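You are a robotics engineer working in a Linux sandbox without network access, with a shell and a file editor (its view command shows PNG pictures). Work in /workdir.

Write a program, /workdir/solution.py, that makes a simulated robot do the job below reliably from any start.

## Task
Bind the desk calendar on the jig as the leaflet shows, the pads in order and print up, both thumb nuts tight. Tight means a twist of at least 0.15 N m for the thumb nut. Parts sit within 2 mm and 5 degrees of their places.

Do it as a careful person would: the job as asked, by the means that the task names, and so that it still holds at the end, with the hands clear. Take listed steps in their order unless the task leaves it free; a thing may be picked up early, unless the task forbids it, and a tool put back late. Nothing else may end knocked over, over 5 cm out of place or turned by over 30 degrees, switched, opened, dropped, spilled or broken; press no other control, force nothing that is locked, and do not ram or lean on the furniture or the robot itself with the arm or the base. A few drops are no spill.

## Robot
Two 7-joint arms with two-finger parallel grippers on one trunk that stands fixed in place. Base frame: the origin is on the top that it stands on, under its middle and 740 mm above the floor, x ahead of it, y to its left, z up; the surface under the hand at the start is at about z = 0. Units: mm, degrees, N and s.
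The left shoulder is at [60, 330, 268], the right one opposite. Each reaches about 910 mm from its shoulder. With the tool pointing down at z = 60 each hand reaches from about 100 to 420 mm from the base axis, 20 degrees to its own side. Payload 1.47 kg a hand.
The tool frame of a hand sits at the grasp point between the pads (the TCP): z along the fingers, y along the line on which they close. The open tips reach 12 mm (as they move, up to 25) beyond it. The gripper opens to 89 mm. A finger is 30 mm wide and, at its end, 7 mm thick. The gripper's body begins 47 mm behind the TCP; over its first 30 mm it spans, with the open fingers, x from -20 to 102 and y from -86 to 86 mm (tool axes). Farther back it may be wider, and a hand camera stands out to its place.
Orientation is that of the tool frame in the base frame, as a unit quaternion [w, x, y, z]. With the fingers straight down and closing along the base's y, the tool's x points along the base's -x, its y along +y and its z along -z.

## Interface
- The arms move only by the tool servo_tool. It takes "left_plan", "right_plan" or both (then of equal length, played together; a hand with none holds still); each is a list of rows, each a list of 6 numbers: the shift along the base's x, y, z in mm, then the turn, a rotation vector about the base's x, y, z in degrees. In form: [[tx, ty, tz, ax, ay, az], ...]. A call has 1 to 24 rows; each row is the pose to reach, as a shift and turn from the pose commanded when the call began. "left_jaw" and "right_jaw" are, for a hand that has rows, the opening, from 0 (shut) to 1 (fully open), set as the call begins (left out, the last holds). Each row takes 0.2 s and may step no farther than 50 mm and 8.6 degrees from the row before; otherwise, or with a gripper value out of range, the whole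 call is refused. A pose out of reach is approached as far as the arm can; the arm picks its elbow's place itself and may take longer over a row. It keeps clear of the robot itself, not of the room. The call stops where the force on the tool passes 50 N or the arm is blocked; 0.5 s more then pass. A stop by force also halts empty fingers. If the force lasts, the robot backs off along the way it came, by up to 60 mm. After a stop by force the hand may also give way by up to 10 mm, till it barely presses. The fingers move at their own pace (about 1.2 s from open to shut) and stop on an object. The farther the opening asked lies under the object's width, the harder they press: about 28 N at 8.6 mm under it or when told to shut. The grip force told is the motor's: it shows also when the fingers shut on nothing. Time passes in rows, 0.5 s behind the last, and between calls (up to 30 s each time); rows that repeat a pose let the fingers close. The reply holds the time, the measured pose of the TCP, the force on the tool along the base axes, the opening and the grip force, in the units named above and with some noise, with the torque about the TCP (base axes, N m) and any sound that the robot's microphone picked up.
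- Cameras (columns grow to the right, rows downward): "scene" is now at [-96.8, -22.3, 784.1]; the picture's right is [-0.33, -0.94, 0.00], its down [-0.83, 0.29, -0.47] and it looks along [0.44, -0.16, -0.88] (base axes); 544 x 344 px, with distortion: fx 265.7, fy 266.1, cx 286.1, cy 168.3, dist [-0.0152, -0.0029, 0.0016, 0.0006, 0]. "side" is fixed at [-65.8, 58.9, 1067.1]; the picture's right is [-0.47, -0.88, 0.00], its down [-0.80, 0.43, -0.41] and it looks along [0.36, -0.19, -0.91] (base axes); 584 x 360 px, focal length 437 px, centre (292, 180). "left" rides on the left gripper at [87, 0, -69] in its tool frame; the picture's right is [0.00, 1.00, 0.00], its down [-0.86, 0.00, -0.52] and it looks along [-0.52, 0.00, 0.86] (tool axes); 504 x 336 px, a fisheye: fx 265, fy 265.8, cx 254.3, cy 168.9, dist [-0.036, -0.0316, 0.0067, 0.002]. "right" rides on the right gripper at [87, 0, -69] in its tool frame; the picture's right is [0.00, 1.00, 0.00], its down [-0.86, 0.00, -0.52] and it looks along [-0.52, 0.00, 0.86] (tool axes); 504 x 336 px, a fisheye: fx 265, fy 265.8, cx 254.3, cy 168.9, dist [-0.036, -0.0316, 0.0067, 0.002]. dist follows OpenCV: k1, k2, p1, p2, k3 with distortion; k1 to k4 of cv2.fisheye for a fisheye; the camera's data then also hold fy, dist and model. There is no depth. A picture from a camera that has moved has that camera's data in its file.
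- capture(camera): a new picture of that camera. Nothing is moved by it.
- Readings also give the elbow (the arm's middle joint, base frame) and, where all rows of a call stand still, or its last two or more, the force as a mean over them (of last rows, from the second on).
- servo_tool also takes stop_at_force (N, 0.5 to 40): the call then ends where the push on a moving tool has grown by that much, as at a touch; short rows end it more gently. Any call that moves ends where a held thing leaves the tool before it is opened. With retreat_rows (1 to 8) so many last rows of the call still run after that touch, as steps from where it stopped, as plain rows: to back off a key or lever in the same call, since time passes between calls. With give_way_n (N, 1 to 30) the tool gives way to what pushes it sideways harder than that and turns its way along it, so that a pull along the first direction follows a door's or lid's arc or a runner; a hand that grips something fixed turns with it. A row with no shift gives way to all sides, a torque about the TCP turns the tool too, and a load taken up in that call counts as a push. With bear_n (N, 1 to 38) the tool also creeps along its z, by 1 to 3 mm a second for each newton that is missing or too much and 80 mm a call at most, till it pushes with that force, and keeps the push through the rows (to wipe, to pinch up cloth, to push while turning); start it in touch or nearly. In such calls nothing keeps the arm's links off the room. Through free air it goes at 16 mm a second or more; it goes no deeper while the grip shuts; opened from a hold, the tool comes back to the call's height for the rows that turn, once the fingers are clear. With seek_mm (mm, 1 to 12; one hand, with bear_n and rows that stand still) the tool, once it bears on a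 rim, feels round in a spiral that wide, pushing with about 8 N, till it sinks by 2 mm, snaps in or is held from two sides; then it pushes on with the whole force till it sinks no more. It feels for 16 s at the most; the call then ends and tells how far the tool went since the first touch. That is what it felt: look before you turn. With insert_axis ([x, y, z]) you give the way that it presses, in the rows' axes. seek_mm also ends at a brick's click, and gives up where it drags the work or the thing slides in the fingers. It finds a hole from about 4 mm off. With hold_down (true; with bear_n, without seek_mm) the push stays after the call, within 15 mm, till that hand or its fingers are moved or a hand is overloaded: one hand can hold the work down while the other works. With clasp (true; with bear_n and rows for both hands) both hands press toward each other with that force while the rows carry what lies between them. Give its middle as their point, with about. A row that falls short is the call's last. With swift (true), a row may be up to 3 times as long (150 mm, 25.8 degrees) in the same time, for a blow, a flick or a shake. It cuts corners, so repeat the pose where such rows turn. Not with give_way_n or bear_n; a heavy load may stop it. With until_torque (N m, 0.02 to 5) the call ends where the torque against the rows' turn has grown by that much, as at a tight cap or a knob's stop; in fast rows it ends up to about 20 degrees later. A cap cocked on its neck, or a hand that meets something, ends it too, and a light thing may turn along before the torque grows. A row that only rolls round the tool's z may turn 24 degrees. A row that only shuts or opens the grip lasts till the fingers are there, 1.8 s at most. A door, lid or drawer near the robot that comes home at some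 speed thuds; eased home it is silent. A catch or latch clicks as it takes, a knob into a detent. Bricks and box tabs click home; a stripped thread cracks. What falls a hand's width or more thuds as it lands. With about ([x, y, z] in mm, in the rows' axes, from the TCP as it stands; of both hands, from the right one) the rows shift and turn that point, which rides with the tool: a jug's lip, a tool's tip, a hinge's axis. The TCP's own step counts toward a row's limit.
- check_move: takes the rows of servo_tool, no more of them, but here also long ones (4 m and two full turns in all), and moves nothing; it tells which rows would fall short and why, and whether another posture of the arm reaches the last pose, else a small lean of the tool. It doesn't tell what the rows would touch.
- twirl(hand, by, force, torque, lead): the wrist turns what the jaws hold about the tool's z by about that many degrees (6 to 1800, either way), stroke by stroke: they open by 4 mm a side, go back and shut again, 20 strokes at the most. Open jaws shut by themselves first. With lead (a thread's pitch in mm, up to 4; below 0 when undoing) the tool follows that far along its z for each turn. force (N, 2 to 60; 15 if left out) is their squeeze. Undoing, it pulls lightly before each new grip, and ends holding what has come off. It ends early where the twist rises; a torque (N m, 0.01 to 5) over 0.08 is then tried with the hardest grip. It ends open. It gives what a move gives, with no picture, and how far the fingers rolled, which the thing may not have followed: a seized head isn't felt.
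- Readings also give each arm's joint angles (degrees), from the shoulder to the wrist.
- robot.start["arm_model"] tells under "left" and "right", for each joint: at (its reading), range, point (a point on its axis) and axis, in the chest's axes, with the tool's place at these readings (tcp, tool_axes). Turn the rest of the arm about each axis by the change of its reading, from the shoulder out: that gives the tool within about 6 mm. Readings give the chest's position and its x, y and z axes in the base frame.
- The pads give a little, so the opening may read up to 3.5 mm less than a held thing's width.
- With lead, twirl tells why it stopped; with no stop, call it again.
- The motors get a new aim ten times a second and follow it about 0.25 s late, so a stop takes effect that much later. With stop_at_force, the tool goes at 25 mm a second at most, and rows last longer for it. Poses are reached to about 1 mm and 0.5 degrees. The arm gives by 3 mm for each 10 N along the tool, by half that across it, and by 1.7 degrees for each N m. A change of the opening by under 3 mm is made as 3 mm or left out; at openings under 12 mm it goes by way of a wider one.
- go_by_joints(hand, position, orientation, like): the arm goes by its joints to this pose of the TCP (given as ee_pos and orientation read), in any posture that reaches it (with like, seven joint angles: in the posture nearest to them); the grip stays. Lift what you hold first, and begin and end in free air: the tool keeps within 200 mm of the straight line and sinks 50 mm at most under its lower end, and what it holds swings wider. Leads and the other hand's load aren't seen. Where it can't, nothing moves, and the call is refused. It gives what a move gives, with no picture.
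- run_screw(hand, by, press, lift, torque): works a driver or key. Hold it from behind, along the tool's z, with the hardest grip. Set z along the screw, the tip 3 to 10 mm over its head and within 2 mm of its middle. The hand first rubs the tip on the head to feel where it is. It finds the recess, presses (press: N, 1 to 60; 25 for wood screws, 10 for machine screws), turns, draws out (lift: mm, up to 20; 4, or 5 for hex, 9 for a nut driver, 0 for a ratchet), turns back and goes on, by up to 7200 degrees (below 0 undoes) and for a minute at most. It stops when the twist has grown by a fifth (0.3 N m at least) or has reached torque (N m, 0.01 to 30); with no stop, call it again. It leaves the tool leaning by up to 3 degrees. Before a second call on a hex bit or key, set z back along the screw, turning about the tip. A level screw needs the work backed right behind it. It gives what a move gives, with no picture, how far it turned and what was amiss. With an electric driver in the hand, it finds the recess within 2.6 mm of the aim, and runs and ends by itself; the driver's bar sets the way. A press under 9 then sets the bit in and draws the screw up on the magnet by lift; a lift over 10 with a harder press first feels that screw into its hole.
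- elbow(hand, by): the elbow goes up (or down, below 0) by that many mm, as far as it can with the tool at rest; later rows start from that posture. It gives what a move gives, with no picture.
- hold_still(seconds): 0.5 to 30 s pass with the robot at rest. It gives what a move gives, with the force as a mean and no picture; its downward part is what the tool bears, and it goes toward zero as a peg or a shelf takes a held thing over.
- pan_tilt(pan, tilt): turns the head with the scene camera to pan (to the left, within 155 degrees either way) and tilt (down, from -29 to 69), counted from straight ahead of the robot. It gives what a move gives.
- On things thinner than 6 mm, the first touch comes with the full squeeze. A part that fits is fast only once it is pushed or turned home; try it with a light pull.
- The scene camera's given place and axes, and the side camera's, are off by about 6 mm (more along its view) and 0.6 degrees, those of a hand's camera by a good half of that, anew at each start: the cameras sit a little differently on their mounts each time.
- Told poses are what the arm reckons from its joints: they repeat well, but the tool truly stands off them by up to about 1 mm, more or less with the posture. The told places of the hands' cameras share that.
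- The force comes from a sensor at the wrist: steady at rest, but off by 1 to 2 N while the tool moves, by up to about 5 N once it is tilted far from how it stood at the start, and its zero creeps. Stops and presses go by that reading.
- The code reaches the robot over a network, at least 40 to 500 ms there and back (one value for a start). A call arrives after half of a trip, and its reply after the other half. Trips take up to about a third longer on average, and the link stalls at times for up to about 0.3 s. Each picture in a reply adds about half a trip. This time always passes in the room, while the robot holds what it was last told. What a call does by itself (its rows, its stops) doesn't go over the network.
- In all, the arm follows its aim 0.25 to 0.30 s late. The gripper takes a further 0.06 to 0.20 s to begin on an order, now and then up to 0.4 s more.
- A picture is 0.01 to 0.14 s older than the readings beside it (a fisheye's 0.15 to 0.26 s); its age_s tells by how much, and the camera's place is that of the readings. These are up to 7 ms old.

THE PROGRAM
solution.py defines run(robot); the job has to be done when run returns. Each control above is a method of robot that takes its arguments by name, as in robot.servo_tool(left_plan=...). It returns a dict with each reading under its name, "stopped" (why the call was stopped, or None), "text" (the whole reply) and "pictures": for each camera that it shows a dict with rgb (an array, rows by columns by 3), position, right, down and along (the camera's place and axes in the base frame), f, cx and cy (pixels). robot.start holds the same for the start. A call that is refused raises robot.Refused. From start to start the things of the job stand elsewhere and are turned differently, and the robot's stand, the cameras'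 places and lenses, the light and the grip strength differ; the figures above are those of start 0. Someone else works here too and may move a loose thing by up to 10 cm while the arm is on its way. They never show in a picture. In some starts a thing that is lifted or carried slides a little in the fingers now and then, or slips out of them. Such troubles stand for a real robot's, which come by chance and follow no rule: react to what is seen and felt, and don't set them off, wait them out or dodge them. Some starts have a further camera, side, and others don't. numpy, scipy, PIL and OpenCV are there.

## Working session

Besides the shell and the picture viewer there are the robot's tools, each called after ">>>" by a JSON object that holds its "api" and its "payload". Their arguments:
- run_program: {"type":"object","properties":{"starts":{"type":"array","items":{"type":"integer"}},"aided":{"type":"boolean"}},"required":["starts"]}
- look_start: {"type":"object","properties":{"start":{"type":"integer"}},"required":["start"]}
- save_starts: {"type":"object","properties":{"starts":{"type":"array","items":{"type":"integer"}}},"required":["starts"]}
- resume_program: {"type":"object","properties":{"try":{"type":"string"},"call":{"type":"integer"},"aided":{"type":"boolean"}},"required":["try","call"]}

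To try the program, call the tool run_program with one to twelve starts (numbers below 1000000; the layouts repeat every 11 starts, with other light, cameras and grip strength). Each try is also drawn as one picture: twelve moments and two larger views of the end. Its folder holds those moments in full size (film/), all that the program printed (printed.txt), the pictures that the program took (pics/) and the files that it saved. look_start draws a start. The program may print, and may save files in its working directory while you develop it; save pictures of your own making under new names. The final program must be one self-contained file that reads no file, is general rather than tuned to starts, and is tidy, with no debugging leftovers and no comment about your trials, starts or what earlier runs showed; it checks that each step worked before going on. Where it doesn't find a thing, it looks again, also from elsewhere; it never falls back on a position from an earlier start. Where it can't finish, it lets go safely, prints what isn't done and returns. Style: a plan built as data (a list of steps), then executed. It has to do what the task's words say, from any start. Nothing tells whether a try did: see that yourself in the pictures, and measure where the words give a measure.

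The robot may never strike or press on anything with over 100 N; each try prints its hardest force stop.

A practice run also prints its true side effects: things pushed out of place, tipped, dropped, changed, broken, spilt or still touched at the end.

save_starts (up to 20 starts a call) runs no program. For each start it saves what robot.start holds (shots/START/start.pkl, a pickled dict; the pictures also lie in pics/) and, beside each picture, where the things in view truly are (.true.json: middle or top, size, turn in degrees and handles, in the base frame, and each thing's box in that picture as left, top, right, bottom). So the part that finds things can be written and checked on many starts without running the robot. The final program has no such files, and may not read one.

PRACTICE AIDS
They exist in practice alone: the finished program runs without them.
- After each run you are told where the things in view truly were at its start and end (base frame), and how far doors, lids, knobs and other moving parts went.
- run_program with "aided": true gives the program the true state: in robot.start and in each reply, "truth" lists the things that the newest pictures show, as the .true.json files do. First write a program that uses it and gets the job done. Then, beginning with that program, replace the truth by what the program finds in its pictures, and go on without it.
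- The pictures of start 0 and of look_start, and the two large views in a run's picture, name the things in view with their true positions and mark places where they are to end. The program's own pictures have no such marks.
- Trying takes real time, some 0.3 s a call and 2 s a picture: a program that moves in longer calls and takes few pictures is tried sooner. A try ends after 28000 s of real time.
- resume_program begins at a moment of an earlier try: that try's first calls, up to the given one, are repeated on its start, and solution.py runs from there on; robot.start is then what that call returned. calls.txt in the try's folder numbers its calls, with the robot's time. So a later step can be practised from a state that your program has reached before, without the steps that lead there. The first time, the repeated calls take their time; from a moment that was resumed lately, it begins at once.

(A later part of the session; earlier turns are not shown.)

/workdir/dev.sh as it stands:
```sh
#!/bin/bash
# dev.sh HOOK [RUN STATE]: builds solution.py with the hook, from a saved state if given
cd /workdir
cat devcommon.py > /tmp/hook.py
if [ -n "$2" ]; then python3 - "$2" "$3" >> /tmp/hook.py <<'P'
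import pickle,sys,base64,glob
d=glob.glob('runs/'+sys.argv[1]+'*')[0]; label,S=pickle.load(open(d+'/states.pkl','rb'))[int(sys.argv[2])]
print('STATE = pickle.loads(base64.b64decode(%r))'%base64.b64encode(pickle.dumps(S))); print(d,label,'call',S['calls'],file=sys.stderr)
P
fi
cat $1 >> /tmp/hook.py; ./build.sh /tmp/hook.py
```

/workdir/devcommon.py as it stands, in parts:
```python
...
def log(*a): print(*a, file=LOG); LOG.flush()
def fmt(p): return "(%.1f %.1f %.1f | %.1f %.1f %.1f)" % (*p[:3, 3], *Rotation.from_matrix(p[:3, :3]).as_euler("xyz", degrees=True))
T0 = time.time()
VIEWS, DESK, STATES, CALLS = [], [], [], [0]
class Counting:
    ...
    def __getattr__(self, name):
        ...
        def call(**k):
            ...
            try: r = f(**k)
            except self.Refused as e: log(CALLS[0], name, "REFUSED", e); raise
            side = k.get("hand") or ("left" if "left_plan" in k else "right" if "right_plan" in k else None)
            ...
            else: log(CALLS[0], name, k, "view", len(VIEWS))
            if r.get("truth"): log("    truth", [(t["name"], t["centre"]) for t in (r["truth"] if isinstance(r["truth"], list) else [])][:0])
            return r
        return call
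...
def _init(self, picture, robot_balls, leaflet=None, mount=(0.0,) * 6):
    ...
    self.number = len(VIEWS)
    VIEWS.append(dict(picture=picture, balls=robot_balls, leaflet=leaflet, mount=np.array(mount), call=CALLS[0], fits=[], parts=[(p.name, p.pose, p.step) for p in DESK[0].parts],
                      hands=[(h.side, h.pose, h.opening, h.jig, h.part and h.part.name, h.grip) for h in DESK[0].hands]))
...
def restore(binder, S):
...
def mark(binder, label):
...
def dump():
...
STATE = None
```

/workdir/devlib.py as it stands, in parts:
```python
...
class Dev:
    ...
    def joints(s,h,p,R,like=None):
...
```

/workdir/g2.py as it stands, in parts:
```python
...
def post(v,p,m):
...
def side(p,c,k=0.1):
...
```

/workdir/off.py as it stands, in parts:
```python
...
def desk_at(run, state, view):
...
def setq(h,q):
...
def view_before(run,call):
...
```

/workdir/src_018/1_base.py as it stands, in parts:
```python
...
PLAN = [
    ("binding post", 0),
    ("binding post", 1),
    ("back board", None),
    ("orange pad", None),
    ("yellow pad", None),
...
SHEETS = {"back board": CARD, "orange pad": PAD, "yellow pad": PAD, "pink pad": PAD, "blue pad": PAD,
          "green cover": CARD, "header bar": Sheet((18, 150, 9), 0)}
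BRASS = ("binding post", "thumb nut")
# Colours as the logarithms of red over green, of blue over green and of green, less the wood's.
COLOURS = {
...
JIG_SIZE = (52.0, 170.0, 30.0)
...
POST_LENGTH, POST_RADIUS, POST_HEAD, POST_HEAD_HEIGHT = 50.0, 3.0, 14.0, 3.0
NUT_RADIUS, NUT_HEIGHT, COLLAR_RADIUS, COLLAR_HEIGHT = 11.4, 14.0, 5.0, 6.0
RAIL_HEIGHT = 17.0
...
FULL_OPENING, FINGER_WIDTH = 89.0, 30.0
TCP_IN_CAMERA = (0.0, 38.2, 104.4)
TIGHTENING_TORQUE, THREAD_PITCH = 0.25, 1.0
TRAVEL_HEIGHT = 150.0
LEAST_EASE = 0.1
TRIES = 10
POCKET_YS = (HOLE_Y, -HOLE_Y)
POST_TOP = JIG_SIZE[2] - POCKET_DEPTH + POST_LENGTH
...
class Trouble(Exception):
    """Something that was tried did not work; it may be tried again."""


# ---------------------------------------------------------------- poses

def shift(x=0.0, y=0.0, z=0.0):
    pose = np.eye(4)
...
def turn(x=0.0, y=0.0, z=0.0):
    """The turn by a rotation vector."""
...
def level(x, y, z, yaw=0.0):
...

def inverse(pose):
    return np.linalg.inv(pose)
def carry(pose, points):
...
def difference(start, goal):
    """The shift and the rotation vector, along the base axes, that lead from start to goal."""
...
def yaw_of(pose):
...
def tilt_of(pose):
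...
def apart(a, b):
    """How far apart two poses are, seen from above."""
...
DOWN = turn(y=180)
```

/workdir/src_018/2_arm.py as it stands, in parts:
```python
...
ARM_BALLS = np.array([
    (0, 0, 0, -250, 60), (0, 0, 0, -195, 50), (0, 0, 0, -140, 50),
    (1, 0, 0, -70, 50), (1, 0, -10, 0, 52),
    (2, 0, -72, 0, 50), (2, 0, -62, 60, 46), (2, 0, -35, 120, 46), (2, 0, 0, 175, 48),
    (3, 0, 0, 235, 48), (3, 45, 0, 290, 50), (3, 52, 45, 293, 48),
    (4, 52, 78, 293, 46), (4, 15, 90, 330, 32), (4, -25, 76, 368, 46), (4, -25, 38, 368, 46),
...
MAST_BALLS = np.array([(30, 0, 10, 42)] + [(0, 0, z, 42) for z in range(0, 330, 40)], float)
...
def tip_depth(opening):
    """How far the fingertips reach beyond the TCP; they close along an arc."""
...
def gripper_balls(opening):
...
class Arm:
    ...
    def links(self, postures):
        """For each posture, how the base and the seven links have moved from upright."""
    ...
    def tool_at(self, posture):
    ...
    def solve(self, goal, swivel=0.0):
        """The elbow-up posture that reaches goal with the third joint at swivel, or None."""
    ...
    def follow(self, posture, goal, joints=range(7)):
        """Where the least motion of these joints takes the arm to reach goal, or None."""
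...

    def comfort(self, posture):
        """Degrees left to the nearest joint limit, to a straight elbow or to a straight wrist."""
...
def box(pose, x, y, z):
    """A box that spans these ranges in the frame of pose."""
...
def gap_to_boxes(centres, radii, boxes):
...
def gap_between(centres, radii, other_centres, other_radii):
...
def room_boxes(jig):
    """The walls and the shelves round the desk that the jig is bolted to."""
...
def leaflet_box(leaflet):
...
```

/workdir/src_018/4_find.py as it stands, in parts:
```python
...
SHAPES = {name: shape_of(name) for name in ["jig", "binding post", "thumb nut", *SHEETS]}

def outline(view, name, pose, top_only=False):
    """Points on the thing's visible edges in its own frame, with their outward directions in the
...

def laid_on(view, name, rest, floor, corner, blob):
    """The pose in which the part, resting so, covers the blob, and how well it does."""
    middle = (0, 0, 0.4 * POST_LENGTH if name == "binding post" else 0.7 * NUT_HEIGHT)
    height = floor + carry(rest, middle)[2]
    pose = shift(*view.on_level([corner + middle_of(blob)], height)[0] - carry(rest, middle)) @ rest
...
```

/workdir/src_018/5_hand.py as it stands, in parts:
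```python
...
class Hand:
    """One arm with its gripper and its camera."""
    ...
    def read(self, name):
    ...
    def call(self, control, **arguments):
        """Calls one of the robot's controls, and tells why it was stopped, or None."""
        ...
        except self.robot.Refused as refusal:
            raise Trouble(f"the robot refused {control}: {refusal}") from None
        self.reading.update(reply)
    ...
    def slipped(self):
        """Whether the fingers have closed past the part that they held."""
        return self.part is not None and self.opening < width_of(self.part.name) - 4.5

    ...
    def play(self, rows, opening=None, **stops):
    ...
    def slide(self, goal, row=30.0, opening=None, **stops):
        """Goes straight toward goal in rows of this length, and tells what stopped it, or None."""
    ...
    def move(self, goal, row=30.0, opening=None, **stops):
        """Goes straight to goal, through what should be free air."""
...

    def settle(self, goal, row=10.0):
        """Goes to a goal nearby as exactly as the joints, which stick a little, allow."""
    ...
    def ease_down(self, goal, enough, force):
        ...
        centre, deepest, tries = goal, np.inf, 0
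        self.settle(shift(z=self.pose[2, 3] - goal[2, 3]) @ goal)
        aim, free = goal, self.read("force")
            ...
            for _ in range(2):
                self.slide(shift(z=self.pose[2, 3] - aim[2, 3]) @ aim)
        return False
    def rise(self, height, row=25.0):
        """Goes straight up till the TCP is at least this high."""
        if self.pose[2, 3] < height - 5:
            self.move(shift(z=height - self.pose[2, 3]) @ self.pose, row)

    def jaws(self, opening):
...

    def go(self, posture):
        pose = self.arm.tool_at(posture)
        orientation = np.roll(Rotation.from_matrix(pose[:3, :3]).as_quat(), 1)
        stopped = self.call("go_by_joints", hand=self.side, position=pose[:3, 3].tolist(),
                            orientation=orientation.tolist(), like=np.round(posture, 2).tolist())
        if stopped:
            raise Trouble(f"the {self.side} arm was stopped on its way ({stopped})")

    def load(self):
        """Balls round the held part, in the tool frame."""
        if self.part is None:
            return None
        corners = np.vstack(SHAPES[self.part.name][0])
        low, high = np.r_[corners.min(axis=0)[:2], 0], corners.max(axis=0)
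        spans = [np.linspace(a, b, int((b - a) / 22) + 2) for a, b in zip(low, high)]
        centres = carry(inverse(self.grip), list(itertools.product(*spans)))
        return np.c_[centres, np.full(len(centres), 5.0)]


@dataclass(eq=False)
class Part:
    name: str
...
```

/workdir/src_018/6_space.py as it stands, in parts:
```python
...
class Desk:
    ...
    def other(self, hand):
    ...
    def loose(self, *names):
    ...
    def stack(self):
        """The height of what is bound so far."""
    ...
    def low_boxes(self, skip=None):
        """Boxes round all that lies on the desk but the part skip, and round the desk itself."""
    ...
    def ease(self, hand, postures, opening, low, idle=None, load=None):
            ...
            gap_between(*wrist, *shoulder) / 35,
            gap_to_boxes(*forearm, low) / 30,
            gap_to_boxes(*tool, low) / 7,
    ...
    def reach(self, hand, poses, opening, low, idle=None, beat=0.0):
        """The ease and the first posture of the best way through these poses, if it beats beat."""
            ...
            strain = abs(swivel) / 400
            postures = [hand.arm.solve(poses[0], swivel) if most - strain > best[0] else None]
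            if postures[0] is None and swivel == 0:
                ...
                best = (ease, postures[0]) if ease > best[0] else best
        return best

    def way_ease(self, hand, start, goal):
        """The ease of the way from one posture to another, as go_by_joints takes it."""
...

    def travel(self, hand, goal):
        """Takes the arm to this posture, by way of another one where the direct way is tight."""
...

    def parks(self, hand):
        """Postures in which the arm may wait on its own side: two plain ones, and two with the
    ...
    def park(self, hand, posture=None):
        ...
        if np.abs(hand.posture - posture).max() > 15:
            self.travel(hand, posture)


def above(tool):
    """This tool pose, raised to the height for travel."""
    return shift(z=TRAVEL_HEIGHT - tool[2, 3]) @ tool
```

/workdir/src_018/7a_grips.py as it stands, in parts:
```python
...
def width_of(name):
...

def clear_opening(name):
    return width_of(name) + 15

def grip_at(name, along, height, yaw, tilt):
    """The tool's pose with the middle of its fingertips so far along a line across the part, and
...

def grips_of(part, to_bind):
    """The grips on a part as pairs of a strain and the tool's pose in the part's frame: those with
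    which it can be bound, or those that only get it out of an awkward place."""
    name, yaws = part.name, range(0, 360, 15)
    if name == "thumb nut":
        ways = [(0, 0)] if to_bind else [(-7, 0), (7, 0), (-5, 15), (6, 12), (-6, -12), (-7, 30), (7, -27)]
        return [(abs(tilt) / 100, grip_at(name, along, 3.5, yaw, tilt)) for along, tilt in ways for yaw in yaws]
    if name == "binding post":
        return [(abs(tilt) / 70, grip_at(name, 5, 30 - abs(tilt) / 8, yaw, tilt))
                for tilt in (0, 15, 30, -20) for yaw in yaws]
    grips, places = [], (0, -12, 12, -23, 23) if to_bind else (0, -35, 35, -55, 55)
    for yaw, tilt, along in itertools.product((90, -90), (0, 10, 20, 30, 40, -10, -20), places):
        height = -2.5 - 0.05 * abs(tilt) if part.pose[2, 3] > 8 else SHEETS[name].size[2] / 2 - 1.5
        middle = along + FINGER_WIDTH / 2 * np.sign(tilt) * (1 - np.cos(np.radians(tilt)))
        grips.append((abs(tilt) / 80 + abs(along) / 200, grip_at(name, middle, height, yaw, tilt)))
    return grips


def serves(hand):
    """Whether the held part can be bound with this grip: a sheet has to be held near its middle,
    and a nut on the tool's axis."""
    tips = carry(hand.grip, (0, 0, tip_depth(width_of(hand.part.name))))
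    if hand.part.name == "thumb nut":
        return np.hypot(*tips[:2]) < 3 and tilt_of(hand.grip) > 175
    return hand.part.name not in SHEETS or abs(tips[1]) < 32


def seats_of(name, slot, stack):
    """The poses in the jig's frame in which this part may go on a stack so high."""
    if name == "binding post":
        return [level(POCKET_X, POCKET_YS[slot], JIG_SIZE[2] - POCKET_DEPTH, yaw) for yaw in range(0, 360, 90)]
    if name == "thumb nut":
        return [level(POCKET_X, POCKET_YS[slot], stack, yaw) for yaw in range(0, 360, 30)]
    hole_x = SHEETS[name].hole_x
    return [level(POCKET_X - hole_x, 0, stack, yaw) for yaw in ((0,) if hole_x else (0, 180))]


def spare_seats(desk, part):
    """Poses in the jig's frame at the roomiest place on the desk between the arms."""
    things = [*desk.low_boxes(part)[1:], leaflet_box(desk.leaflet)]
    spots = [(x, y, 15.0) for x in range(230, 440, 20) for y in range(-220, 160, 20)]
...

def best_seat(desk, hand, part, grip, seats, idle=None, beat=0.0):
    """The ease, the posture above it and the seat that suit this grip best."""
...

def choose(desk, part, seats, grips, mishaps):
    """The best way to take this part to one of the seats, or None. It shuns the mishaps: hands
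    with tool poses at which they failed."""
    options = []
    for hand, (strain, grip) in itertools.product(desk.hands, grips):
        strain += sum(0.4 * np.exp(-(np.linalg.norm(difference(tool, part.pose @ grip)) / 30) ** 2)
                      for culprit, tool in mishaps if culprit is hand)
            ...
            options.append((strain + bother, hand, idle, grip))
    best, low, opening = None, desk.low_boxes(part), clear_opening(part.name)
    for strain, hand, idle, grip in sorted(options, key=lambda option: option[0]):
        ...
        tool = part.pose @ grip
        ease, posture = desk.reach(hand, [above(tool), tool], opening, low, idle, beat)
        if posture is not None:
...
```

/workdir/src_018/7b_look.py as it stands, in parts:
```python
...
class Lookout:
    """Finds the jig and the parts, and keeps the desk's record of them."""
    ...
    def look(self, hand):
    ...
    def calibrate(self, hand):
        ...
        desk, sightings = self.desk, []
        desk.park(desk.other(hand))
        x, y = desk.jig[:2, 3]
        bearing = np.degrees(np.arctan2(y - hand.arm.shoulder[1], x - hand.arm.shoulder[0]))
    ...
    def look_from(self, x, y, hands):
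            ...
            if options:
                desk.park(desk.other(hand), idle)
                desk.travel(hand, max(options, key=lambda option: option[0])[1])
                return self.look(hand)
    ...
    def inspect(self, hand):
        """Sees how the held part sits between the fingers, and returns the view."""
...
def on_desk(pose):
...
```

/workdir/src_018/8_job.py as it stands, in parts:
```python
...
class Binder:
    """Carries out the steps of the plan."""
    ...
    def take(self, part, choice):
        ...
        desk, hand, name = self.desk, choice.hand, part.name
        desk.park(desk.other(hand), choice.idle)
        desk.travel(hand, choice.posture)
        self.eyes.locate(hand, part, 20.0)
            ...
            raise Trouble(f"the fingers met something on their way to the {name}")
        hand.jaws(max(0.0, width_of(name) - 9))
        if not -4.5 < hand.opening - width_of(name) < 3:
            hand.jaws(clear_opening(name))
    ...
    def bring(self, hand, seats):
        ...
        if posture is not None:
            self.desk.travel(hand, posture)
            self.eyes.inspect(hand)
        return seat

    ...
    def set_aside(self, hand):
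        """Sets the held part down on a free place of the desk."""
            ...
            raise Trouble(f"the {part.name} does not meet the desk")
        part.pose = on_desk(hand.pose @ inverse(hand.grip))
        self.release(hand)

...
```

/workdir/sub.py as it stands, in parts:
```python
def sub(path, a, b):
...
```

```bash
cd /workdir && cat > /tmp/e1.py <<'E'
from sub import *
# ---- base
sub('src/1_base.py','TCP_IN_CAMERA = (0.0, 38.2, 104.4)\n','TCP_IN_CAMERA, CAMERA_IN_TOOL = (0.0, 38.2, 104.4), (87.0, 0.0, -69.0)\n')
sub('src/1_base.py','BRASS = ("binding post", "thumb nut")\n','''# The brass parts, with the tilts at which each can rest on a level top.
BRASS = {"binding post": (0, 96), "thumb nut": (0, 43, 90, 180)}
''')
sub('src/1_base.py','''    """Something that was tried did not work; it may be tried again."""
''','''    """Something that was tried did not work; it may be tried again."""


class Refusal(Trouble):
    """The robot would not carry out a call."""
''')
sub('src/1_base.py','''def inverse(pose):''','''def at_height(pose, z):
    return shift(z=z - pose[2, 3]) @ pose


def inverse(pose):''')
# ---- hand
sub('src/5_hand.py','raise Trouble(f"the robot refused','raise Refusal(f"the robot refused')
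sub('src/5_hand.py','''self.opening < width_of(self.part.name) - 4.5''','''self.opening < width_in(self.part.name, self.grip) - 4.5''')
sub('src/5_hand.py','''    def settle(self, goal, row=10.0):''','''    def trace(self, poses):
        """Goes through these poses, which lie a row apart, in what should be free air."""
        for first in range(0, len(poses), 22):
            rows = [difference(self.pose, pose) for pose in poses[first:first + 22]]
            stopped = self.play(rows + rows[-1:])
            if stopped or np.abs(difference(self.pose, poses[first:first + 22][-1])).max() > 4:
                raise Trouble(f"the {self.side} hand did not get through ({stopped or 'out of reach'})")

    def settle(self, goal, row=10.0):''')
sub('src/5_hand.py','self.settle(shift(z=self.pose[2, 3] - goal[2, 3]) @ goal)','self.settle(at_height(goal, self.pose[2, 3]))')
sub('src/5_hand.py','self.slide(shift(z=self.pose[2, 3] - aim[2, 3]) @ aim)','self.slide(at_height(aim, self.pose[2, 3]))')
sub('src/5_hand.py','self.move(shift(z=height - self.pose[2, 3]) @ self.pose, row)','self.move(at_height(self.pose, height), row)')
between('src/5_hand.py','    def go(self, posture):','    def load(self):','''    def go(self, posture):
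        """Goes to this posture by the joints. Where the robot finds no way to it, the arm goes so
        till it is some degrees short of it, and the tool goes straight on from there."""
        way = posture - self.posture
        for short in (0, 20, 40):
            stop = posture - way * min(1.0, short / np.abs(way).max())
            pose = self.arm.tool_at(stop)
            orientation = np.roll(Rotation.from_matrix(pose[:3, :3]).as_quat(), 1)
            try:
                stopped = self.call("go_by_joints", hand=self.side, position=pose[:3, 3].tolist(),
                                    orientation=orientation.tolist(), like=np.round(stop, 2).tolist())
            except Refusal:
                continue
            if stopped:
                raise Trouble(f"the {self.side} arm was stopped on its way ({stopped})")
            if short:
                self.move(self.arm.tool_at(posture))
            return
        raise Trouble(f"the robot finds no way for its {self.side} arm")

''')
# ---- space
sub('src/6_space.py','gap_to_boxes(*forearm, low) / 30,','gap_to_boxes(*forearm, low) / 20 - 1,')
between('src/6_space.py','''            postures = [hand.arm.solve(poses[0], swivel) if''','''        return best

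    def way_ease''','''            first = hand.arm.solve(poses[0], swivel) if most - strain > best[0] else None
            if first is None and swivel == 0:
                break
            postures = None if first is None else hand.arm.through(first, poses)
            if postures is not None:
                ease = self.ease(hand, postures, opening, low, idle) - strain
                best = (ease, first) if ease > best[0] else best
''')
sub('src/2_arm.py','''    def comfort(self, posture):''','''    def through(self, posture, poses):
        """The postures that rows through these poses lead to, or None if one is out of reach."""
        postures = []
        for pose in poses:
            posture = self.follow(posture, pose)
            if posture is None:
                return None
            postures.append(posture)
        return postures

    def comfort(self, posture):''')
between('src/6_space.py','    def travel(self, hand, goal):','    def parks(self, hand):','''    def route(self, hand, start, goal):
        """The postures that lead from start to goal: by way of another one where the direct way is tight."""
        here, there = (self.way_ease(hand, end, end) for end in (start, goal))
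        least, ease, route = min(here, LEAST_EASE), self.way_ease(hand, start, goal), [goal]
        chance = np.random.default_rng(0)
        for wanted in np.linspace(max(least, 0.8 * min(here, there)), least, 1000 if there >= least else 0):
            if ease >= wanted:
                return route
            shares = chance.uniform(0.25, 0.75) + chance.uniform(-0.3, 0.3, 7) * (0.3, 1, 0.3, 1, 1, 1, 1)
            via = start + shares * (goal - start) + chance.normal(size=7) * (12, 12, 8, 25, 0, 0, 20)
            via[4:6] = 0, 180 - via[3] - via[1] * np.cos(np.radians(via[2]))
            first = self.way_ease(hand, start, via)
            both = min(first, self.way_ease(hand, via, goal)) if first > ease else -1
            if both > ease:
                ease, route = both, [via, goal]
        raise Trouble(f"the {hand.side} arm has no free way")

    def travel(self, hand, goal):
        """Takes the arm to this posture, high over all that is on the desk."""
        hand.rise(TRAVEL_HEIGHT)
        if np.abs(goal - hand.posture).max() > 2:
            for posture in self.route(hand, hand.posture, goal):
                hand.go(posture)
            hand.call("hold_still", seconds=0.5)

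    def low_track(self, hand, goal):
        """Tool poses, a row apart, that take the hand's load toward this posture just clear of
        what is on the desk: what slips out then does not fall far."""
        start = hand.arm.follow(hand.posture, above(hand.pose))
        if start is None:
            raise Trouble(f"the {hand.side} arm cannot lift its load")
        track = [hand.pose]
        for begin, end in itertools.pairwise([start, *self.route(hand, start, goal)]):
            for tool in hand.arm.links(np.linspace(begin, end, 300))[:, 7] @ hand.arm.tool:
                step = difference(track[-1], tool)
                if np.hypot(*step[:2]) > 22 or np.linalg.norm(step[3:]) > 6:
                    track.append(tool)
        track.append(hand.arm.tool_at(goal))
        balls = np.vstack([gripper_balls(hand.opening), hand.load()])
        things = self.low_boxes(hand.part) + [box(np.eye(4), (-2000, 2000), (-2000, 2000), (-99, RAIL_HEIGHT))]
        heights = [next((z for z in np.arange(40, TRAVEL_HEIGHT, 5) if gap_to_boxes(
            carry(at_height(tool, z), balls[:, :3])[None], balls[:, 3], things) > 10), TRAVEL_HEIGHT) for tool in track]
        rows = np.arange(len(track))
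        ramps = np.array(heights) - 15 * np.maximum(np.abs(rows - rows[:, None]) - 1, 0)
        return [at_height(tool, z) for tool, z in zip(track, ramps.max(axis=1))]

    def haul(self, hand, goal, ahead):
        """Carries the hand's load to under this posture, by the low way if that leaves the arm
        fit for the poses ahead, else by the high one."""
        track, low = self.low_track(hand, goal), self.low_boxes(hand.part)
        planned, postures = hand.arm.through(goal, ahead), hand.arm.through(hand.posture, track + ahead)
        wanted = min(0.4, 0.7 * self.ease(hand, [hand.posture, *planned], hand.opening, low))
        if postures is not None and self.ease(hand, postures, hand.opening, low) > max(wanted, LEAST_EASE) and (
                gap_to_boxes(*hand.arm.balls(postures, hand.opening, hand.load()), [leaflet_box(self.leaflet)]) > 5):
            hand.move(track[0], 15.0)
            hand.trace(track[1:])
        else:
            self.travel(hand, goal)

''')
sub('src/6_space.py','''            self.travel(hand, posture)

''','''            self.travel(hand, posture)

    def make_room(self, hand, idle=None):
        """Parks the other arm; this one steps aside first if it is in the way of that."""
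        try:
            self.park(self.other(hand), idle)
        except Trouble:
            self.park(hand)
            self.park(self.other(hand), idle)

''')
sub('src/6_space.py','return shift(z=TRAVEL_HEIGHT - tool[2, 3]) @ tool','return at_height(tool, TRAVEL_HEIGHT)')
sub('src/7b_look.py','desk.park(desk.other(hand))\n','desk.make_room(hand)\n')
sub('src/7b_look.py','desk.park(desk.other(hand), idle)\n','desk.make_room(hand, idle)\n')
sub('src/8_job.py','desk.park(desk.other(hand), choice.idle)\n','desk.make_room(hand, choice.idle)\n')
E
python3 /tmp/e1.py; python3 --version
```

```text
Python 3.13.15
```

```bash
cd /workdir && cat > /tmp/e2.py <<'E'
from sub import *
sub('src/6_space.py','''        track = [hand.pose]
        for begin, end in itertools.pairwise([start, *self.route(hand, start, goal)]):''','''        track, route = [hand.pose], self.route(hand, start, goal)
        for begin, end in zip([start, *route], route):''')
sub('src/4_find.py','''def outline(view, name''','''def resting(name, tilt):
    """The pose of a part that is tilted so about its y and touches the level z = 0."""
    return shift(z=-carry(turn(y=tilt), np.vstack(SHAPES[name][0]))[:, 2].min()) @ turn(y=tilt)


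def outline(view, name''')
E
python3 /tmp/e2.py; ./build.sh final; cat > t17.py <<'E'
from t1 import *
for name,th,th2,line,floor2,leans in (('thumb nut',43,0,(6,14),0.5,(0,-10,-20,10)),('thumb nut',90,0,(6,14),0.5,(-14,-20,-26)),('thumb nut',180,90,(6,14),-2,(-14,-20,-26)),('binding post',96,0,(3,41),6,(-20,-25,-30))):
    for lean in leans:
        best=None; L=np.c_[np.zeros((17,2)),np.linspace(*line,17)]
        for along in np.arange(-45,25,0.5):
            for h in np.arange(0.5,10,0.5):
                g=inverse(resting(name,th))@grip_at(name,along,h,180,lean); td=tip_depth(width_of(name))
                low=carry(resting(name,th2)@g,[(15,0,td),(-15,0,td)])[:,2].min()
                if low<floor2: continue
                p=carry(inverse(g),L); m=np.minimum(15-np.abs(p[:,0]),td-p[:,2]); s=np.clip(m,-1,6).mean()
                if best is None or s>best[0]+1e-6: best=(s,along,h,low,m.min(),m.max(),180-tilt_of(resting(name,th2)@g))
        print(name,th,lean,'score %.1f along %.1f h %.1f low %.1f margin %.1f..%.1f place tilt %.0f'%best)
E
python3 t17.py
```

```text
thumb nut 43 0 score 5.4 along -15.5 h 4.0 low 0.8 margin 3.6..9.0 place tilt 43
thumb nut 43 -10 score 5.3 along -13.5 h 0.5 low 0.8 margin 3.0..9.3 place tilt 33
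thumb nut 43 -20 score 4.3 along -7.0 h 0.5 low 0.5 margin 1.0..8.4 place tilt 23
thumb nut 43 10 score 5.5 along -16.0 h 3.0 low 0.5 margin 3.7..9.0 place tilt 53
thumb nut 90 -14 score 5.5 along -15.5 h 0.5 low 0.9 margin 4.0..6.7 place tilt 76
thumb nut 90 -20 score 3.7 along -15.0 h 0.5 low 0.9 margin 2.3..5.1 place tilt 70
thumb nut 90 -26 score 2.1 along -14.0 h 0.5 low 0.5 margin 0.4..3.9 place tilt 64
thumb nut 180 -14 score 0.3 along -1.5 h 0.5 low -1.7 margin -4.4..3.4 place tilt 76
thumb nut 180 -20 score -0.4 along -1.0 h 0.5 low -1.7 margin -5.6..1.9 place tilt 70
thumb nut 180 -26 score -0.8 along -0.5 h 0.5 low -1.6 margin -6.6..0.6 place tilt 64
binding post 96 -20 score -0.2 along -20.5 h 0.5 low 6.0 margin -5.0..2.2 place tilt 76
binding post 96 -25 score -0.4 along -21.0 h 0.5 low 6.7 margin -7.5..2.2 place tilt 71
binding post 96 -30 score -0.5 along -20.0 h 0.5 low 6.1 margin -9.4..2.2 place tilt 66
```

```bash
cd /workdir && cat > /tmp/e3.py <<'E'
from sub import *
sub('src/6_space.py','''            gap_to_boxes(*forearm, low) / 20 - 1,
''','''            gap_to_boxes(*forearm, low) / 30,
            ((centres[..., 2] - radii)[:, (link >= 3) & (radii > 15)].min() - 10) / 7,
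''')
between('src/7a_grips.py','def clear_opening(name):','def grip_at(','''def slant_of(name, grip):
    """How far a sheet is turned about its length from lying square between the fingers."""
    return np.degrees(np.arctan(grip[2, 1] / grip[0, 1])) if name in SHEETS else 0.0


def width_in(name, grip):
    return width_of(name) * np.cos(np.radians(slant_of(name, grip)))


def clear_opening(name):
    return width_of(name) + 15


''')
between('src/7a_grips.py','def grips_of(part, to_bind):','def seats_of(','''def grips_of(part, to_bind):
    """The grips on a part as pairs of a strain and the tool's pose in the part's frame: those with
    which it can be bound, or those that only get it out of an awkward place or right it."""
    name, yaws = part.name, range(0, 360, 15)
    if name in SHEETS:
        return grips_of_sheet(part, to_bind)
    if tilt_of(part.pose) > 20:
        return [] if to_bind else grips_of_toppled(part)
    if name == "thumb nut":
        ways = [(0, 0)] if to_bind else [(-7, 0), (7, 0), (-5, 15), (6, 12), (-6, -12), (-7, 30), (7, -27)]
        return [(abs(tilt) / 100, grip_at(name, along, 3.5, yaw, tilt)) for along, tilt in ways for yaw in yaws]
    return [(abs(tilt) / 70, grip_at(name, 5, 30 - abs(tilt) / 8, yaw, tilt))
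            for tilt in (0, 15, 30, -20) for yaw in yaws]


def grips_of_sheet(part, to_bind):
    """Grips across a sheet, with the fingers closing level; they reach under it where there is room."""
    name, grips = part.name, []
    slant = np.degrees(np.arctan2(-part.pose[2, 0], part.pose[2, 2]))
    square = inverse(resting(name, slant))
    places = (0, -12, 12, -23, 23) if to_bind else (0, -35, 35, -55, 55)
    for yaw, tilt, along in itertools.product((90, -90), (0, 10, 20, 30, 40, -10, -20), places):
        room = carry(part.pose @ square @ turn(z=yaw), (along, 0, 0))[2]
        middle = along + FINGER_WIDTH / 2 * np.sign(tilt) * (1 - np.cos(np.radians(tilt)))
        for strain, height in ((0.0, -2.5 - 0.05 * abs(tilt)), (0.3, SHEETS[name].size[2] / 2 - 1.5)):
            if room + height > -1 and (strain or room > 6):
                grip = square @ grip_at(name, middle, height, yaw, tilt)
                grips.append((strain + abs(tilt) / 80 + abs(along) / 200, grip))
    return [] if to_bind and abs(slant) > SQUARE else grips


def grips_of_toppled(part):
    """Grips with which toppled brass can be turned toward upright, and some that only move it."""
    name = part.name
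    tilt = min(BRASS[name], key=lambda tilt: abs(tilt - tilt_of(part.pose)))
    rest = resting(name, tilt)
    middle = shift(x=carry(rest, middle_of_brass(name))[0])
    grips = [(0.0, grip_at(name, along, height, 180, lean)) for along, height, lean in RIGHTING[tilt]]
    grips += [(0.7, middle @ grip_at(name, 0, 0.5, yaw, lean)) for yaw in (0, 180) for lean in (0, 15)]
    return [(strain, turn(z=spin) @ inverse(rest) @ grip)
            for strain, grip in grips for spin in (range(0, 360, 30) if tilt == 180 else (0,))]


def rest_for(name, grip):
    """How a part that is held so is set down: a sheet level unless it is held aslant, and brass as
    nearly upright as the hand can turn it with its fingertips clear of the top."""
    if name in SHEETS:
        slant = slant_of(name, grip)
        return resting(name, slant if abs(slant) > SQUARE else 0)
    square = turn(z=-yaw_of(grip))
    tips = [(side * FINGER_WIDTH / 2, 0, tip_depth(width_of(name))) for side in (1, -1)]
    rests = [inverse(square) @ resting(name, side * tilt) @ square for tilt in BRASS[name] for side in (-1, 1)]
    return next((rest for rest in rests if tilt_of(rest @ grip) > 100 and carry(rest @ grip, tips)[:, 2].min() > -4),
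                max(rests, key=lambda rest: tilt_of(rest @ grip)))


def serves(hand):
    """Whether the held part can be bound with this grip: a sheet has to be held square and near its
    middle, a post from above and a nut on the tool's axis."""
    name = hand.part.name
    tips = carry(hand.grip, (0, 0, tip_depth(width_of(name))))
    if name == "thumb nut":
        return np.hypot(*tips[:2]) < 3 and tilt_of(hand.grip) > 175
    if name == "binding post":
        return tilt_of(hand.grip) > 140 and tips[2] > 18
    return abs(tips[1]) < 32 and abs(slant_of(name, hand.grip)) <= SQUARE


''')
between('src/7a_grips.py','def best_seat(','def choose(','''def poses_at(hand, name, grip, seat):
    """The tool's poses just over a seat, with the turns that start a nut on its post."""
    tool = hand.jig @ shift(z=10) @ seat @ grip
    screwed = name == "thumb nut" and seat[2, 3] > JIG_SIZE[2]
    return [tool @ turn(z=roll) for roll in ((0, 65, 130, 195) if screwed else (0,))]


def best_seat(desk, hand, part, grip, seats, idle=None, beat=0.0):
    """The ease, the posture above it and the seat that suit this grip best."""
    best, low, rest = (beat, None, None), desk.low_boxes(part), rest_for(part.name, grip)
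    for seat in seats:
        poses = poses_at(hand, part.name, grip, seat @ rest)
        ease, posture = desk.reach(hand, [above(poses[0]), *poses], clear_opening(part.name), low, idle, best[0])
        if posture is not None:
            best = (ease, posture, seat @ rest)
    return best


def hidden(part, tool, low):
    """Whether something stands between a brass part and the camera as the hand comes down to it."""
    line = np.linspace(part.pose[:3, 3] + (0, 0, 8), carry(shift(z=35) @ tool, CAMERA_IN_TOOL), 12)
    return part.name in BRASS and gap_to_boxes(line[None, 1:], 9, low) < 0


''')
sub('src/7a_grips.py','''    options = []
    for hand, (strain, grip) in itertools.product(desk.hands, grips):
''','''    options, low = [], desk.low_boxes(part)
    for hand, (strain, grip) in itertools.product(desk.hands, grips):
        strain += 0.3 * hidden(part, part.pose @ grip, low)
''')
sub('src/7a_grips.py','best, low, opening = None, desk.low_boxes(part), clear_opening(part.name)','best, opening = None, clear_opening(part.name)')
sub('src/7a_grips.py','desk.reach(hand, [above(tool), tool], opening','desk.reach(hand, [above(tool), shift(z=3) @ tool], opening')
sub('src/1_base.py','''# Colours as the''','''# For brass that rests at each tilt, the grips that let it be turned toward upright: how far along
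# the part the fingertips lie, how high, and how the tool leans.
RIGHTING = {
    43: [(-15.5, 4.0, 0), (-13.5, 0.5, -10), (-16.0, 3.0, 10)],
    90: [(-16.0, 0.5, -14), (-15.5, 0.5, -20)],
    96: [(-22.0, -0.5, -20), (-22.0, -0.5, -25), (-21.0, -0.5, -30)],
    180: [(-1.5, 0.0, -14)],
}
# Colours as the''')
sub('src/1_base.py','LEAST_EASE = 0.1\n','LEAST_EASE = 0.1\nSQUARE = 5.0\n')
sub('src/4_find.py','''def laid_on(view''','''def middle_of_brass(name):
    return 0, 0, 0.45 * POST_LENGTH if name == "binding post" else 0.7 * NUT_HEIGHT


def laid_on(view''')
sub('src/4_find.py','''    middle = (0, 0, 0.4 * POST_LENGTH if name == "binding post" else 0.7 * NUT_HEIGHT)
''','''    middle = middle_of_brass(name)
''')
sub('src/8_job.py','''            self.desk.travel(hand, posture)
            self.eyes.inspect(hand)
        return seat''','''            self.desk.haul(hand, posture, poses_at(hand, hand.part.name, hand.grip, seat))
            self.eyes.inspect(hand)
        return seat''')
sub('src/8_job.py','''        hand.jaws(max(0.0, width_of(name) - 9))
        if not -4.5 < hand.opening - width_of(name) < 3:''','''        hand.jaws(max(0.0, width_in(name, choice.grip) - 9))
        if not width_in(name, choice.grip) - 4.5 < hand.opening < width_of(name) + 3:''')
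sub('src/8_job.py','''        part.pose = on_desk(hand.pose @ inverse(hand.grip))
''','''        part.pose = hand.jig @ seat if part.name in BRASS else on_desk(hand.jig @ seat)
''')
E
python3 /tmp/e3.py; ./build.sh final; cat > t18.py <<'E'
"""whole job planned offline for each layout, with fake motions: how often is the low way taken?"""
from off import *
from t3 import desk_of
import time,sys
np.set_printoptions(suppress=True,linewidth=200)
EV=[]
def go(self,q): setq(self,q); EV.append('go')
def move(self,goal,*a,**k):
    q=self.arm.follow(self.posture,goal); assert q is not None; setq(self,q)
def trace(self,poses):
    setq(self,self.arm.through(self.posture,poses)[-1]); z=[(p@inverse(self.grip))[2,3] for p in poses]; EV.append('low%d z%.0f-%.0f'%(len(poses),min(z),max(z)))
Hand.go=go; Hand.move=move; Hand.trace=trace; Hand.call=lambda *a,**k:None
def carry_over(d,part,seats,grips):
    c=choose(d,part,seats,grips,[])
    return c
def do(d,part,c,seats):
    h=c.hand; d.make_room(h,c.idle); d.travel(h,c.posture); h.move(part.pose@c.grip); h.part,h.grip=part,c.grip; h.reading[h.side+'_opening']=width_of(part.name)
    h.move(shift(z=25)@h.pose); e,q,seat=best_seat(d,h,part,c.grip,seats); EV.append('|'); d.haul(h,q,poses_at(h,part.name,c.grip,seat))
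    P=poses_at(h,part.name,c.grip,seat); e2=d.ease(h,h.arm.through(h.posture,P),clear_opening(part.name),d.low_boxes(part))
    for p in P: h.move(p)
    h.part=None; h.move(shift(z=45)@h.pose); part.pose=d.jig@seat
    return 'merit %.2f seat %.2f real %.2f J3 %.0f/%.0f'%(c.merit,e,e2,q[2],h.posture[2])
if __name__=='__main__':
  for i in map(int,sys.argv[1:]):
    d=desk_of(i); print('layout',i)
    for name,slot in PLAN:
        t=time.time(); EV.clear(); part=min(d.loose(name),key=lambda p:apart(p.pose,d.jig)); seats=seats_of(name,slot,d.stack())
        try:
            c=choose(d,part,seats,grips_of(part,True),[]); r=''
            if c is None or c.merit<(0.5 if name=='thumb nut' else 0):
                sp=spare_seats(d,part); c2=choose(d,part,sp,grips_of(part,False),[])
                if c2 and (c is None or c2.merit>c.merit+.1): r='RELAY '+do(d,part,c2,sp); c=choose(d,part,seats,grips_of(part,True),[])
            r+=' '+do(d,part,c,seats)
        except Trouble as x: r='TROUBLE %s'%x
        if 'low' not in EV[-1] or 'RELAY' in r or 'TROUBLE' in r or len(sys.argv)==2: print('  %-8s'%name[:8],c.hand.side[0],r,' '.join(EV),'%.1fs'%(time.time()-t))
        part.pose=d.jig@seats[0]; part.step=(name,slot)
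E
python3 t18.py 0; (python3 t18.py 1 2 3 4 5 > /tmp/a.txt &  python3 t18.py 6 7 8 9 10 > /tmp/b.txt; wait); cat /tmp/a.txt /tmp/b.txt
```

```text
layout 0
  binding  l  merit 0.95 seat 1.00 real 1.00 J3 0/45 go go go | low38 z35-45 1.6s
  binding  l  merit 1.00 seat 1.00 real 1.00 J3 0/3 go | low5 z35-45 0.2s
  back boa r  merit 0.91 seat 1.00 real 1.00 J3 0/33 go go | low14 z36-96 0.4s
  orange p r  merit 0.88 seat 1.00 real 1.00 J3 0/-13 go go | low19 z34-94 1.3s
  yellow p r  merit 1.00 seat 1.00 real 1.00 J3 0/25 go | low15 z36-96 0.3s
  pink pad l  merit 0.76 seat 1.00 real 1.00 J3 0/32 go go | low19 z36-96 1.1s
  blue pad r  merit 0.86 seat 1.00 real 1.00 J3 0/36 go go | low14 z36-91 0.6s
  green co l  merit 0.85 seat 1.00 real 1.00 J3 0/48 go go | low18 z36-96 0.6s
  header b l  merit 0.58 seat 1.00 real 1.00 J3 0/-2 go | low6 z77-92 0.2s
  thumb nu l  merit 1.00 seat 1.00 real 1.00 J3 0/20 go | low24 z36-91 1.4s
  thumb nu l  merit 0.84 seat 1.00 real 0.86 J3 0/57 go | low16 z37-92 5.5s
layout 1
  thumb nu r RELAY merit 0.68 seat 1.00 real 1.00 J3 0/10 merit 0.93 seat 1.00 real 1.00 J3 0/29 go go go | low24 z34-38 go go go | low20 z36-101 48.8s
layout 2
  pink pad l  merit 0.71 seat 1.00 real 1.00 J3 0/-0 go go go | go 2.0s
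layout 3
  pink pad l  merit 0.95 seat 1.00 real 1.00 J3 0/-0 go go | go 0.6s
  blue pad l RELAY merit -0.18 seat 0.89 real 0.93 J3 0/31 merit 0.65 seat 1.00 real 1.00 J3 0/17 go go | low44 z42-106 go go | low15 z92-92 97.9s
layout 4
  pink pad l  merit 0.70 seat 1.00 real 1.00 J3 0/0 go go go | go 1.5s
layout 5
  thumb nu r RELAY merit 0.72 seat 1.00 real 1.00 J3 0/9 merit 0.93 seat 1.00 real 1.00 J3 0/11 go | low16 z33-94 go go go | low22 z36-91 2.6s
layout 6
layout 7
  thumb nu l RELAY merit 0.90 seat 1.00 real 1.00 J3 0/8 merit 0.95 seat 1.00 real 1.00 J3 0/11 go go go | low30 z36-36 go go | low30 z36-91 41.6s
layout 8
  pink pad l  merit 0.89 seat 1.00 real 1.00 J3 0/-0 go go go | go 0.8s
  blue pad r  merit 0.52 seat 1.00 real 1.00 J3 0/-1 go go | go 7.1s
layout 9
layout 10
  binding  l  merit 0.56 seat 1.00 real 1.00 J3 0/-0 go go | go go 5.3s
```

```bash
cd /workdir && python3 - <<'E'
from sub import *
sub('devcommon.py','''            if r.get("truth"): log("    truth", [(t["name"], t["centre"]) for t in (r["truth"] if isinstance(r["truth"], list) else [])][:0])
''','''            if r.get("truth"): TRUTH[:] = [r["truth"]]
''')
sub('devcommon.py','VIEWS, DESK, STATES, CALLS = [], [], [], [0]','VIEWS, DESK, STATES, CALLS, TRUTH = [], [], [], [0], [None]')
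sub('devcommon.py','call=CALLS[0], fits=[],','call=CALLS[0], truth=TRUTH[0], postures=[h.posture for h in DESK[0].hands], fits=[],')
sub('devcommon.py','''except self.Refused as e: log(CALLS[0], name, "REFUSED", e); raise''','''except self.Refused as e: log(CALLS[0], name, "REFUSED", e, k.get("hand"), k.get("like"), [h.posture for h in DESK[0].hands]); raise''')
E
cat > dev_topple.py <<'E'
FORCED = [None]
_rest_for = rest_for
def rest_for(name, grip): return _rest_for(name, grip) if FORCED[0] is None else FORCED[0]
def blind_take(b, part, c):
    d, hand, name = b.desk, c.hand, part.name
    d.make_room(hand, c.idle); d.travel(hand, c.posture); tool = part.pose @ c.grip
    hand.move(shift(z=35) @ tool, 20.0, clear_opening(name)); b.eyes.look(hand)
    hand.settle(shift(z=25) @ tool); hand.slide(tool, 4.0, stop_at_force=6.0); b.eyes.look(hand)
    hand.jaws(max(0.0, width_in(name, c.grip) - 9)); print("  closed", hand.opening, hand.read("force"))
    hand.part, hand.grip = part, inverse(part.pose) @ hand.pose
    hand.move(shift(z=25) @ hand.pose, 6.0)
    try: b.eyes.inspect(hand)
    except Trouble as t: print("  ", t)
def true_of(part):
    T = TRUTH[0]; T = T if isinstance(T, list) else T.get("things", [])
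    T = [t for t in T if t["name"].endswith(part.name)]
    return min(T, key=lambda t: np.hypot(*(np.array(t["centre"][:2]) - part.pose[:2, 3])), default=None)
def photos(b, hand, part, label, ways=((220, 0, 0), (170, 60, 130), (140, 0, 250), (130, 40, 60))):
    d = b.desk; x, y = part.pose[:2, 3]; first = len(VIEWS)
    for z, back, yaw in ways:
        for dy in (0, 30, -30, 60):
            e, q = d.reach(hand, [level(x, y, z, yaw + dy) @ shift(-back) @ DOWN], hand.opening, d.low_boxes(), beat=0.3)
            if q is not None: d.travel(hand, q); b.eyes.look(hand); break
    t = true_of(part); print(label, "views", first, len(VIEWS) - 1, "mine", fmt(part.pose), "truth", t and {k: v for k, v in t.items() if k not in ("name", "box")})
    if t and part.name in BRASS:
        mid = carry(part.pose, (0, 0, 7 if part.name == "thumb nut" else 25)); part.pose = shift(t["centre"][0] - mid[0], t["centre"][1] + 0.7 - mid[1]) @ part.pose
def topple(b, part, tilt, spins=range(0, 360, 90)):
    d, name = b.desk, part.name; along, h, lean = RIGHTING[tilt][0]
    G = inverse(resting(name, tilt)) @ grip_at(name, along, h + 1, 180, lean); FORCED[0] = resting(name, tilt); pose = part.pose; best = None
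    for spin in spins:
        part.pose = pose @ turn(z=spin); c = choose(d, part, spare_seats(d, part), [(0, G)], [])
        if c and (best is None or c.merit > best[0].merit): best = c, part.pose
    c, part.pose = best; blind_take(b, part, c); b.set_aside(c.hand); FORCED[0] = None
    photos(b, c.hand, part, "toppled %d" % tilt); return c.hand
def right(b, part):
    d = b.desk; c = choose(d, part, spare_seats(d, part), grips_of(part, False), []); blind_take(b, part, c); b.set_aside(c.hand)
    photos(b, c.hand, part, "righted", ((150, 0, 0),))
_inspect = Lookout.inspect
def soft(self, hand):
    try: return _inspect(self, hand)
    except Trouble as t: print("  ", t)
Lookout.inspect = soft
def run(robot):
    r = Counting(robot); b = Binder(r); restore(b, STATE); d = b.desk; d.hands[0].call("hold_still", seconds=0.5)
    try:
        nut = min(d.loose("thumb nut"), key=lambda p: apart(p.pose, shift(361, 0))); post = min(d.loose("binding post"), key=lambda p: apart(p.pose, shift(175, -166)))
        topple(b, nut, 43); right(b, nut); mark(b, "a")
        topple(b, nut, 90); mark(b, "b"); topple(b, nut, 180, (0,)); mark(b, "c"); right(b, nut); right(b, nut); mark(b, "d")
        topple(b, post, 96); mark(b, "e"); right(b, post)
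    except Exception: traceback.print_exc(limit=-4)
    dump()
E
./dev.sh dev_topple.py 018_start114 0; cat > t19.py <<'E'
from off import *
d,D=desk_at('018_start114',0,view_before('018_start114',78))
for name,tilt,at in (('thumb nut',43,(361,0)),('thumb nut',90,(361,0)),('binding post',96,(175,-166)),('binding post',96,(543,-396))):
    part=min(d.loose(name),key=lambda p:apart(p.pose,shift(*at))); along,h,lean=RIGHTING[tilt][0]; G=inverse(resting(name,tilt))@grip_at(name,along,h+1,180,lean)
    core.rest_for=lambda n,g: resting(name,tilt); pose=part.pose; out=[]
    for spin in range(0,360,90):
        part.pose=pose@turn(z=spin); c=choose(d,part,spare_seats(d,part),[(0,G)],[]); out.append(c and (c.hand.side,round(float(c.merit),2)))
    part.pose=pose; print(name,tilt,out,(d.jig@spare_seats(d,part)[0])[:2,3])
E
python3 t19.py
```

```text
thumb nut 43 [('left', 0.95), ('right', 0.93), ('left', 0.51), ('left', 0.95)] [370.  20.]
thumb nut 90 [None, ('left', 0.11), None, None] [370.  20.]
binding post 96 [None, None, None, None] [270.  60.]
binding post 96 [None, None, None, None] [270.  60.]runs/018_start114 ('bind', 'binding post', 0) call 78
```

```bash
cd /workdir && cat > t19.py <<'E'
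from off import *
np.set_printoptions(suppress=True,linewidth=200)
d,D=desk_at('018_start114',0,view_before('018_start114',78))
print(d.hands[0].arm.limits.tolist())
def parts(hand,postures,low):
    other=d.other(hand); centres,radii=hand.arm.balls(postures,30); beyond,sizes=other.arm.balls(d.parks(other)[0],89)
    link=np.r_[ARM_BALLS[:,0],np.full(len(radii)-len(ARM_BALLS),7)]
    sh,arm,wr,tool,fa=((centres[:,l],radii[l]) for l in (link<=2,link>=2,link>=5,link==7,(link==5)|(link==6)))
    return dict(room=gap_to_boxes(*arm,room_boxes(d.jig)),leaf=gap_to_boxes(*arm,[leaflet_box(d.leaflet)]),other=gap_between(*arm,beyond[0],sizes),mast=gap_between(*arm,MAST_BALLS[:,:3],MAST_BALLS[:,3]),self=gap_between(*wr,*sh),fa=gap_to_boxes(*fa,low),tool=gap_to_boxes(*tool,low),desk=(centres[...,2]-radii)[:,(link>=3)&(radii>15)].min(),comf=min(hand.arm.comfort(p) for p in np.atleast_2d(postures)))
name='binding post'; part=min(d.loose(name),key=lambda p:apart(p.pose,shift(175,-166))); low=d.low_boxes(part)
along,h,lean=RIGHTING[96][1]; G=inverse(resting(name,96))@grip_at(name,along,h,180,lean)
for hand in d.hands:
  for yaw in range(0,360,45):
    tool=level(370,20,10,yaw)@G
    for sw in (0,40):
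        q=hand.arm.solve(above(tool),sw); q=q if q is None else hand.arm.follow(q,tool)
        print(hand.side[0],yaw,sw,'z dir',tool[:2,2].round(1),q if q is None else (q.round(),{k:round(v) for k,v in parts(hand,q,low).items() if v<30}))
E
python3 t19.py
```

```text
[[-175.0, 175.0], [-116.0, 118.0], [-175.0, 175.0], [-3.0, 181.0], [-175.0, 175.0], [-95.0, 178.0], [-175.0, 175.0]]
l 0 0 z dir [0.9 0. ] (array([  75.,   24.,    0.,  145., -101.,   69.,  169.]), {'mast': -3, 'tool': 4, 'comf': -2})
l 0 40 z dir [0.9 0. ] (array([  37.,   30.,   37.,  146., -108.,   85.,  166.]), {'mast': -3, 'tool': 4, 'comf': 1})
l 45 0 z dir [0.7 0.7] (array([ 75.,  43.,  -0., 109., -55.,  87., 155.]), {'tool': 5, 'comf': 12})
l 45 40 z dir [0.7 0.7] (array([ 46.,  50.,  35., 107., -71., 105., 163.]), {'tool': 5, 'comf': 4})
l 90 0 z dir [0.  0.9] (array([ 63.,  68.,   0.,  59., -29., 119., 156.]), {'tool': 5, 'comf': 11})
l 90 40 z dir [0.  0.9] (array([ 45.,  75.,  37.,  55., -55., 131., 168.]), {'tool': 5, 'comf': -1})
l 135 0 z dir [-0.7  0.7] None
l 135 40 z dir [-0.7  0.7] None
l 180 0 z dir [-0.9  0. ] (array([  27.,   68.,   -0.,   59.,   30.,  119., -156.]), {'room': -14, 'leaf': -96, 'tool': 5, 'comf': 11})
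l 180 40 z dir [-0.9  0. ] (array([   8.,   74.,   36.,   60.,    4.,  113., -139.]), {'room': -14, 'leaf': -96, 'tool': 5, 'comf': 25})
l 225 0 z dir [-0.7 -0.7] (array([  15.,   43.,    0.,  109.,   55.,   87., -155.]), {'leaf': 16, 'tool': 14, 'comf': 12})
l 225 40 z dir [-0.7 -0.7] (array([ -16.,   49.,   35.,  111.,   35.,   71., -143.]), {'room': -16, 'leaf': 16, 'tool': 14, 'comf': 24})
l 270 0 z dir [-0.  -0.9] (array([  15.,   24.,   -0.,  146.,  101.,   69., -169.]), {'tool': 17, 'comf': -2})
l 270 40 z dir [-0.  -0.9] (array([ -23.,   30.,   37.,  145.,   94.,   52., -171.]), {'room': -22, 'tool': 17, 'comf': -4})
l 315 0 z dir [ 0.7 -0.7] (array([  45.,   58.,   -0.,  155.,    0., -104.,    0.]), {'fa': 12, 'tool': 5, 'desk': 3, 'comf': -109})
l 315 40 z dir [ 0.7 -0.7] (array([  -2.,   22.,   39.,  164.,  174.,   71., -194.]), {'tool': 5, 'comf': -27})
r 0 0 z dir [0.9 0. ] (array([ 77.,  27.,  -0., 139., -98.,  68., 165.]), {'mast': -3, 'tool': 4, 'comf': 2})
r 0 40 z dir [0.9 0. ] (array([  41.,   33.,   36.,  139., -106.,   85.,  162.]), {'mast': -3, 'tool': 4, 'comf': 5})
r 45 0 z dir [0.7 0.7] (array([ 53.,  56.,  -0., 151.,   7., -98.,   4.]), {'fa': 5, 'tool': 5, 'desk': 3, 'comf': -103})
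r 45 40 z dir [0.7 0.7] (array([ 22.,  62.,  27., 151.,  -1., -99., -26.]), {'fa': -3, 'tool': 5, 'desk': -12, 'comf': -104})
r 90 0 z dir [0.  0.9] (array([  22.,   25.,   -0.,  143.,  107.,   67., -168.]), {'tool': 5, 'comf': -1})
r 90 40 z dir [0.  0.9] (array([ -15.,   31.,   36.,  142.,  101.,   51., -172.]), {'tool': 5, 'comf': -5})
r 135 0 z dir [-0.7  0.7] (array([  19.,   44.,    0.,  106.,   59.,   85., -153.]), {'leaf': -51, 'tool': 4, 'comf': 14})
r 135 40 z dir [-0.7  0.7] (array([ -11.,   51.,   35.,  108.,   38.,   69., -141.]), {'leaf': -51, 'tool': 4, 'comf': 26})
r 180 0 z dir [-0.9  0. ] (array([  30.,   75.,   -0.,   47.,   34.,  122., -150.]), {'room': -13, 'leaf': -96, 'tool': 5, 'comf': 12})
r 180 40 z dir [-0.9  0. ] (array([  14.,   79.,   37.,   49.,    6.,  116., -136.]), {'room': -13, 'leaf': -96, 'tool': 5, 'comf': 14})
r 225 0 z dir [-0.7 -0.7] None
r 225 40 z dir [-0.7 -0.7] None
r 270 0 z dir [-0.  -0.9] None
r 270 40 z dir [-0.  -0.9] None
r 315 0 z dir [ 0.7 -0.7] (array([ 77.,  48.,  -0.,  99., -54.,  90., 152.]), {'tool': 5, 'comf': 15})
r 315 40 z dir [ 0.7 -0.7] (array([ 49.,  55.,  35.,  97., -73., 109., 160.]), {'tool': 5, 'comf': 7})
```

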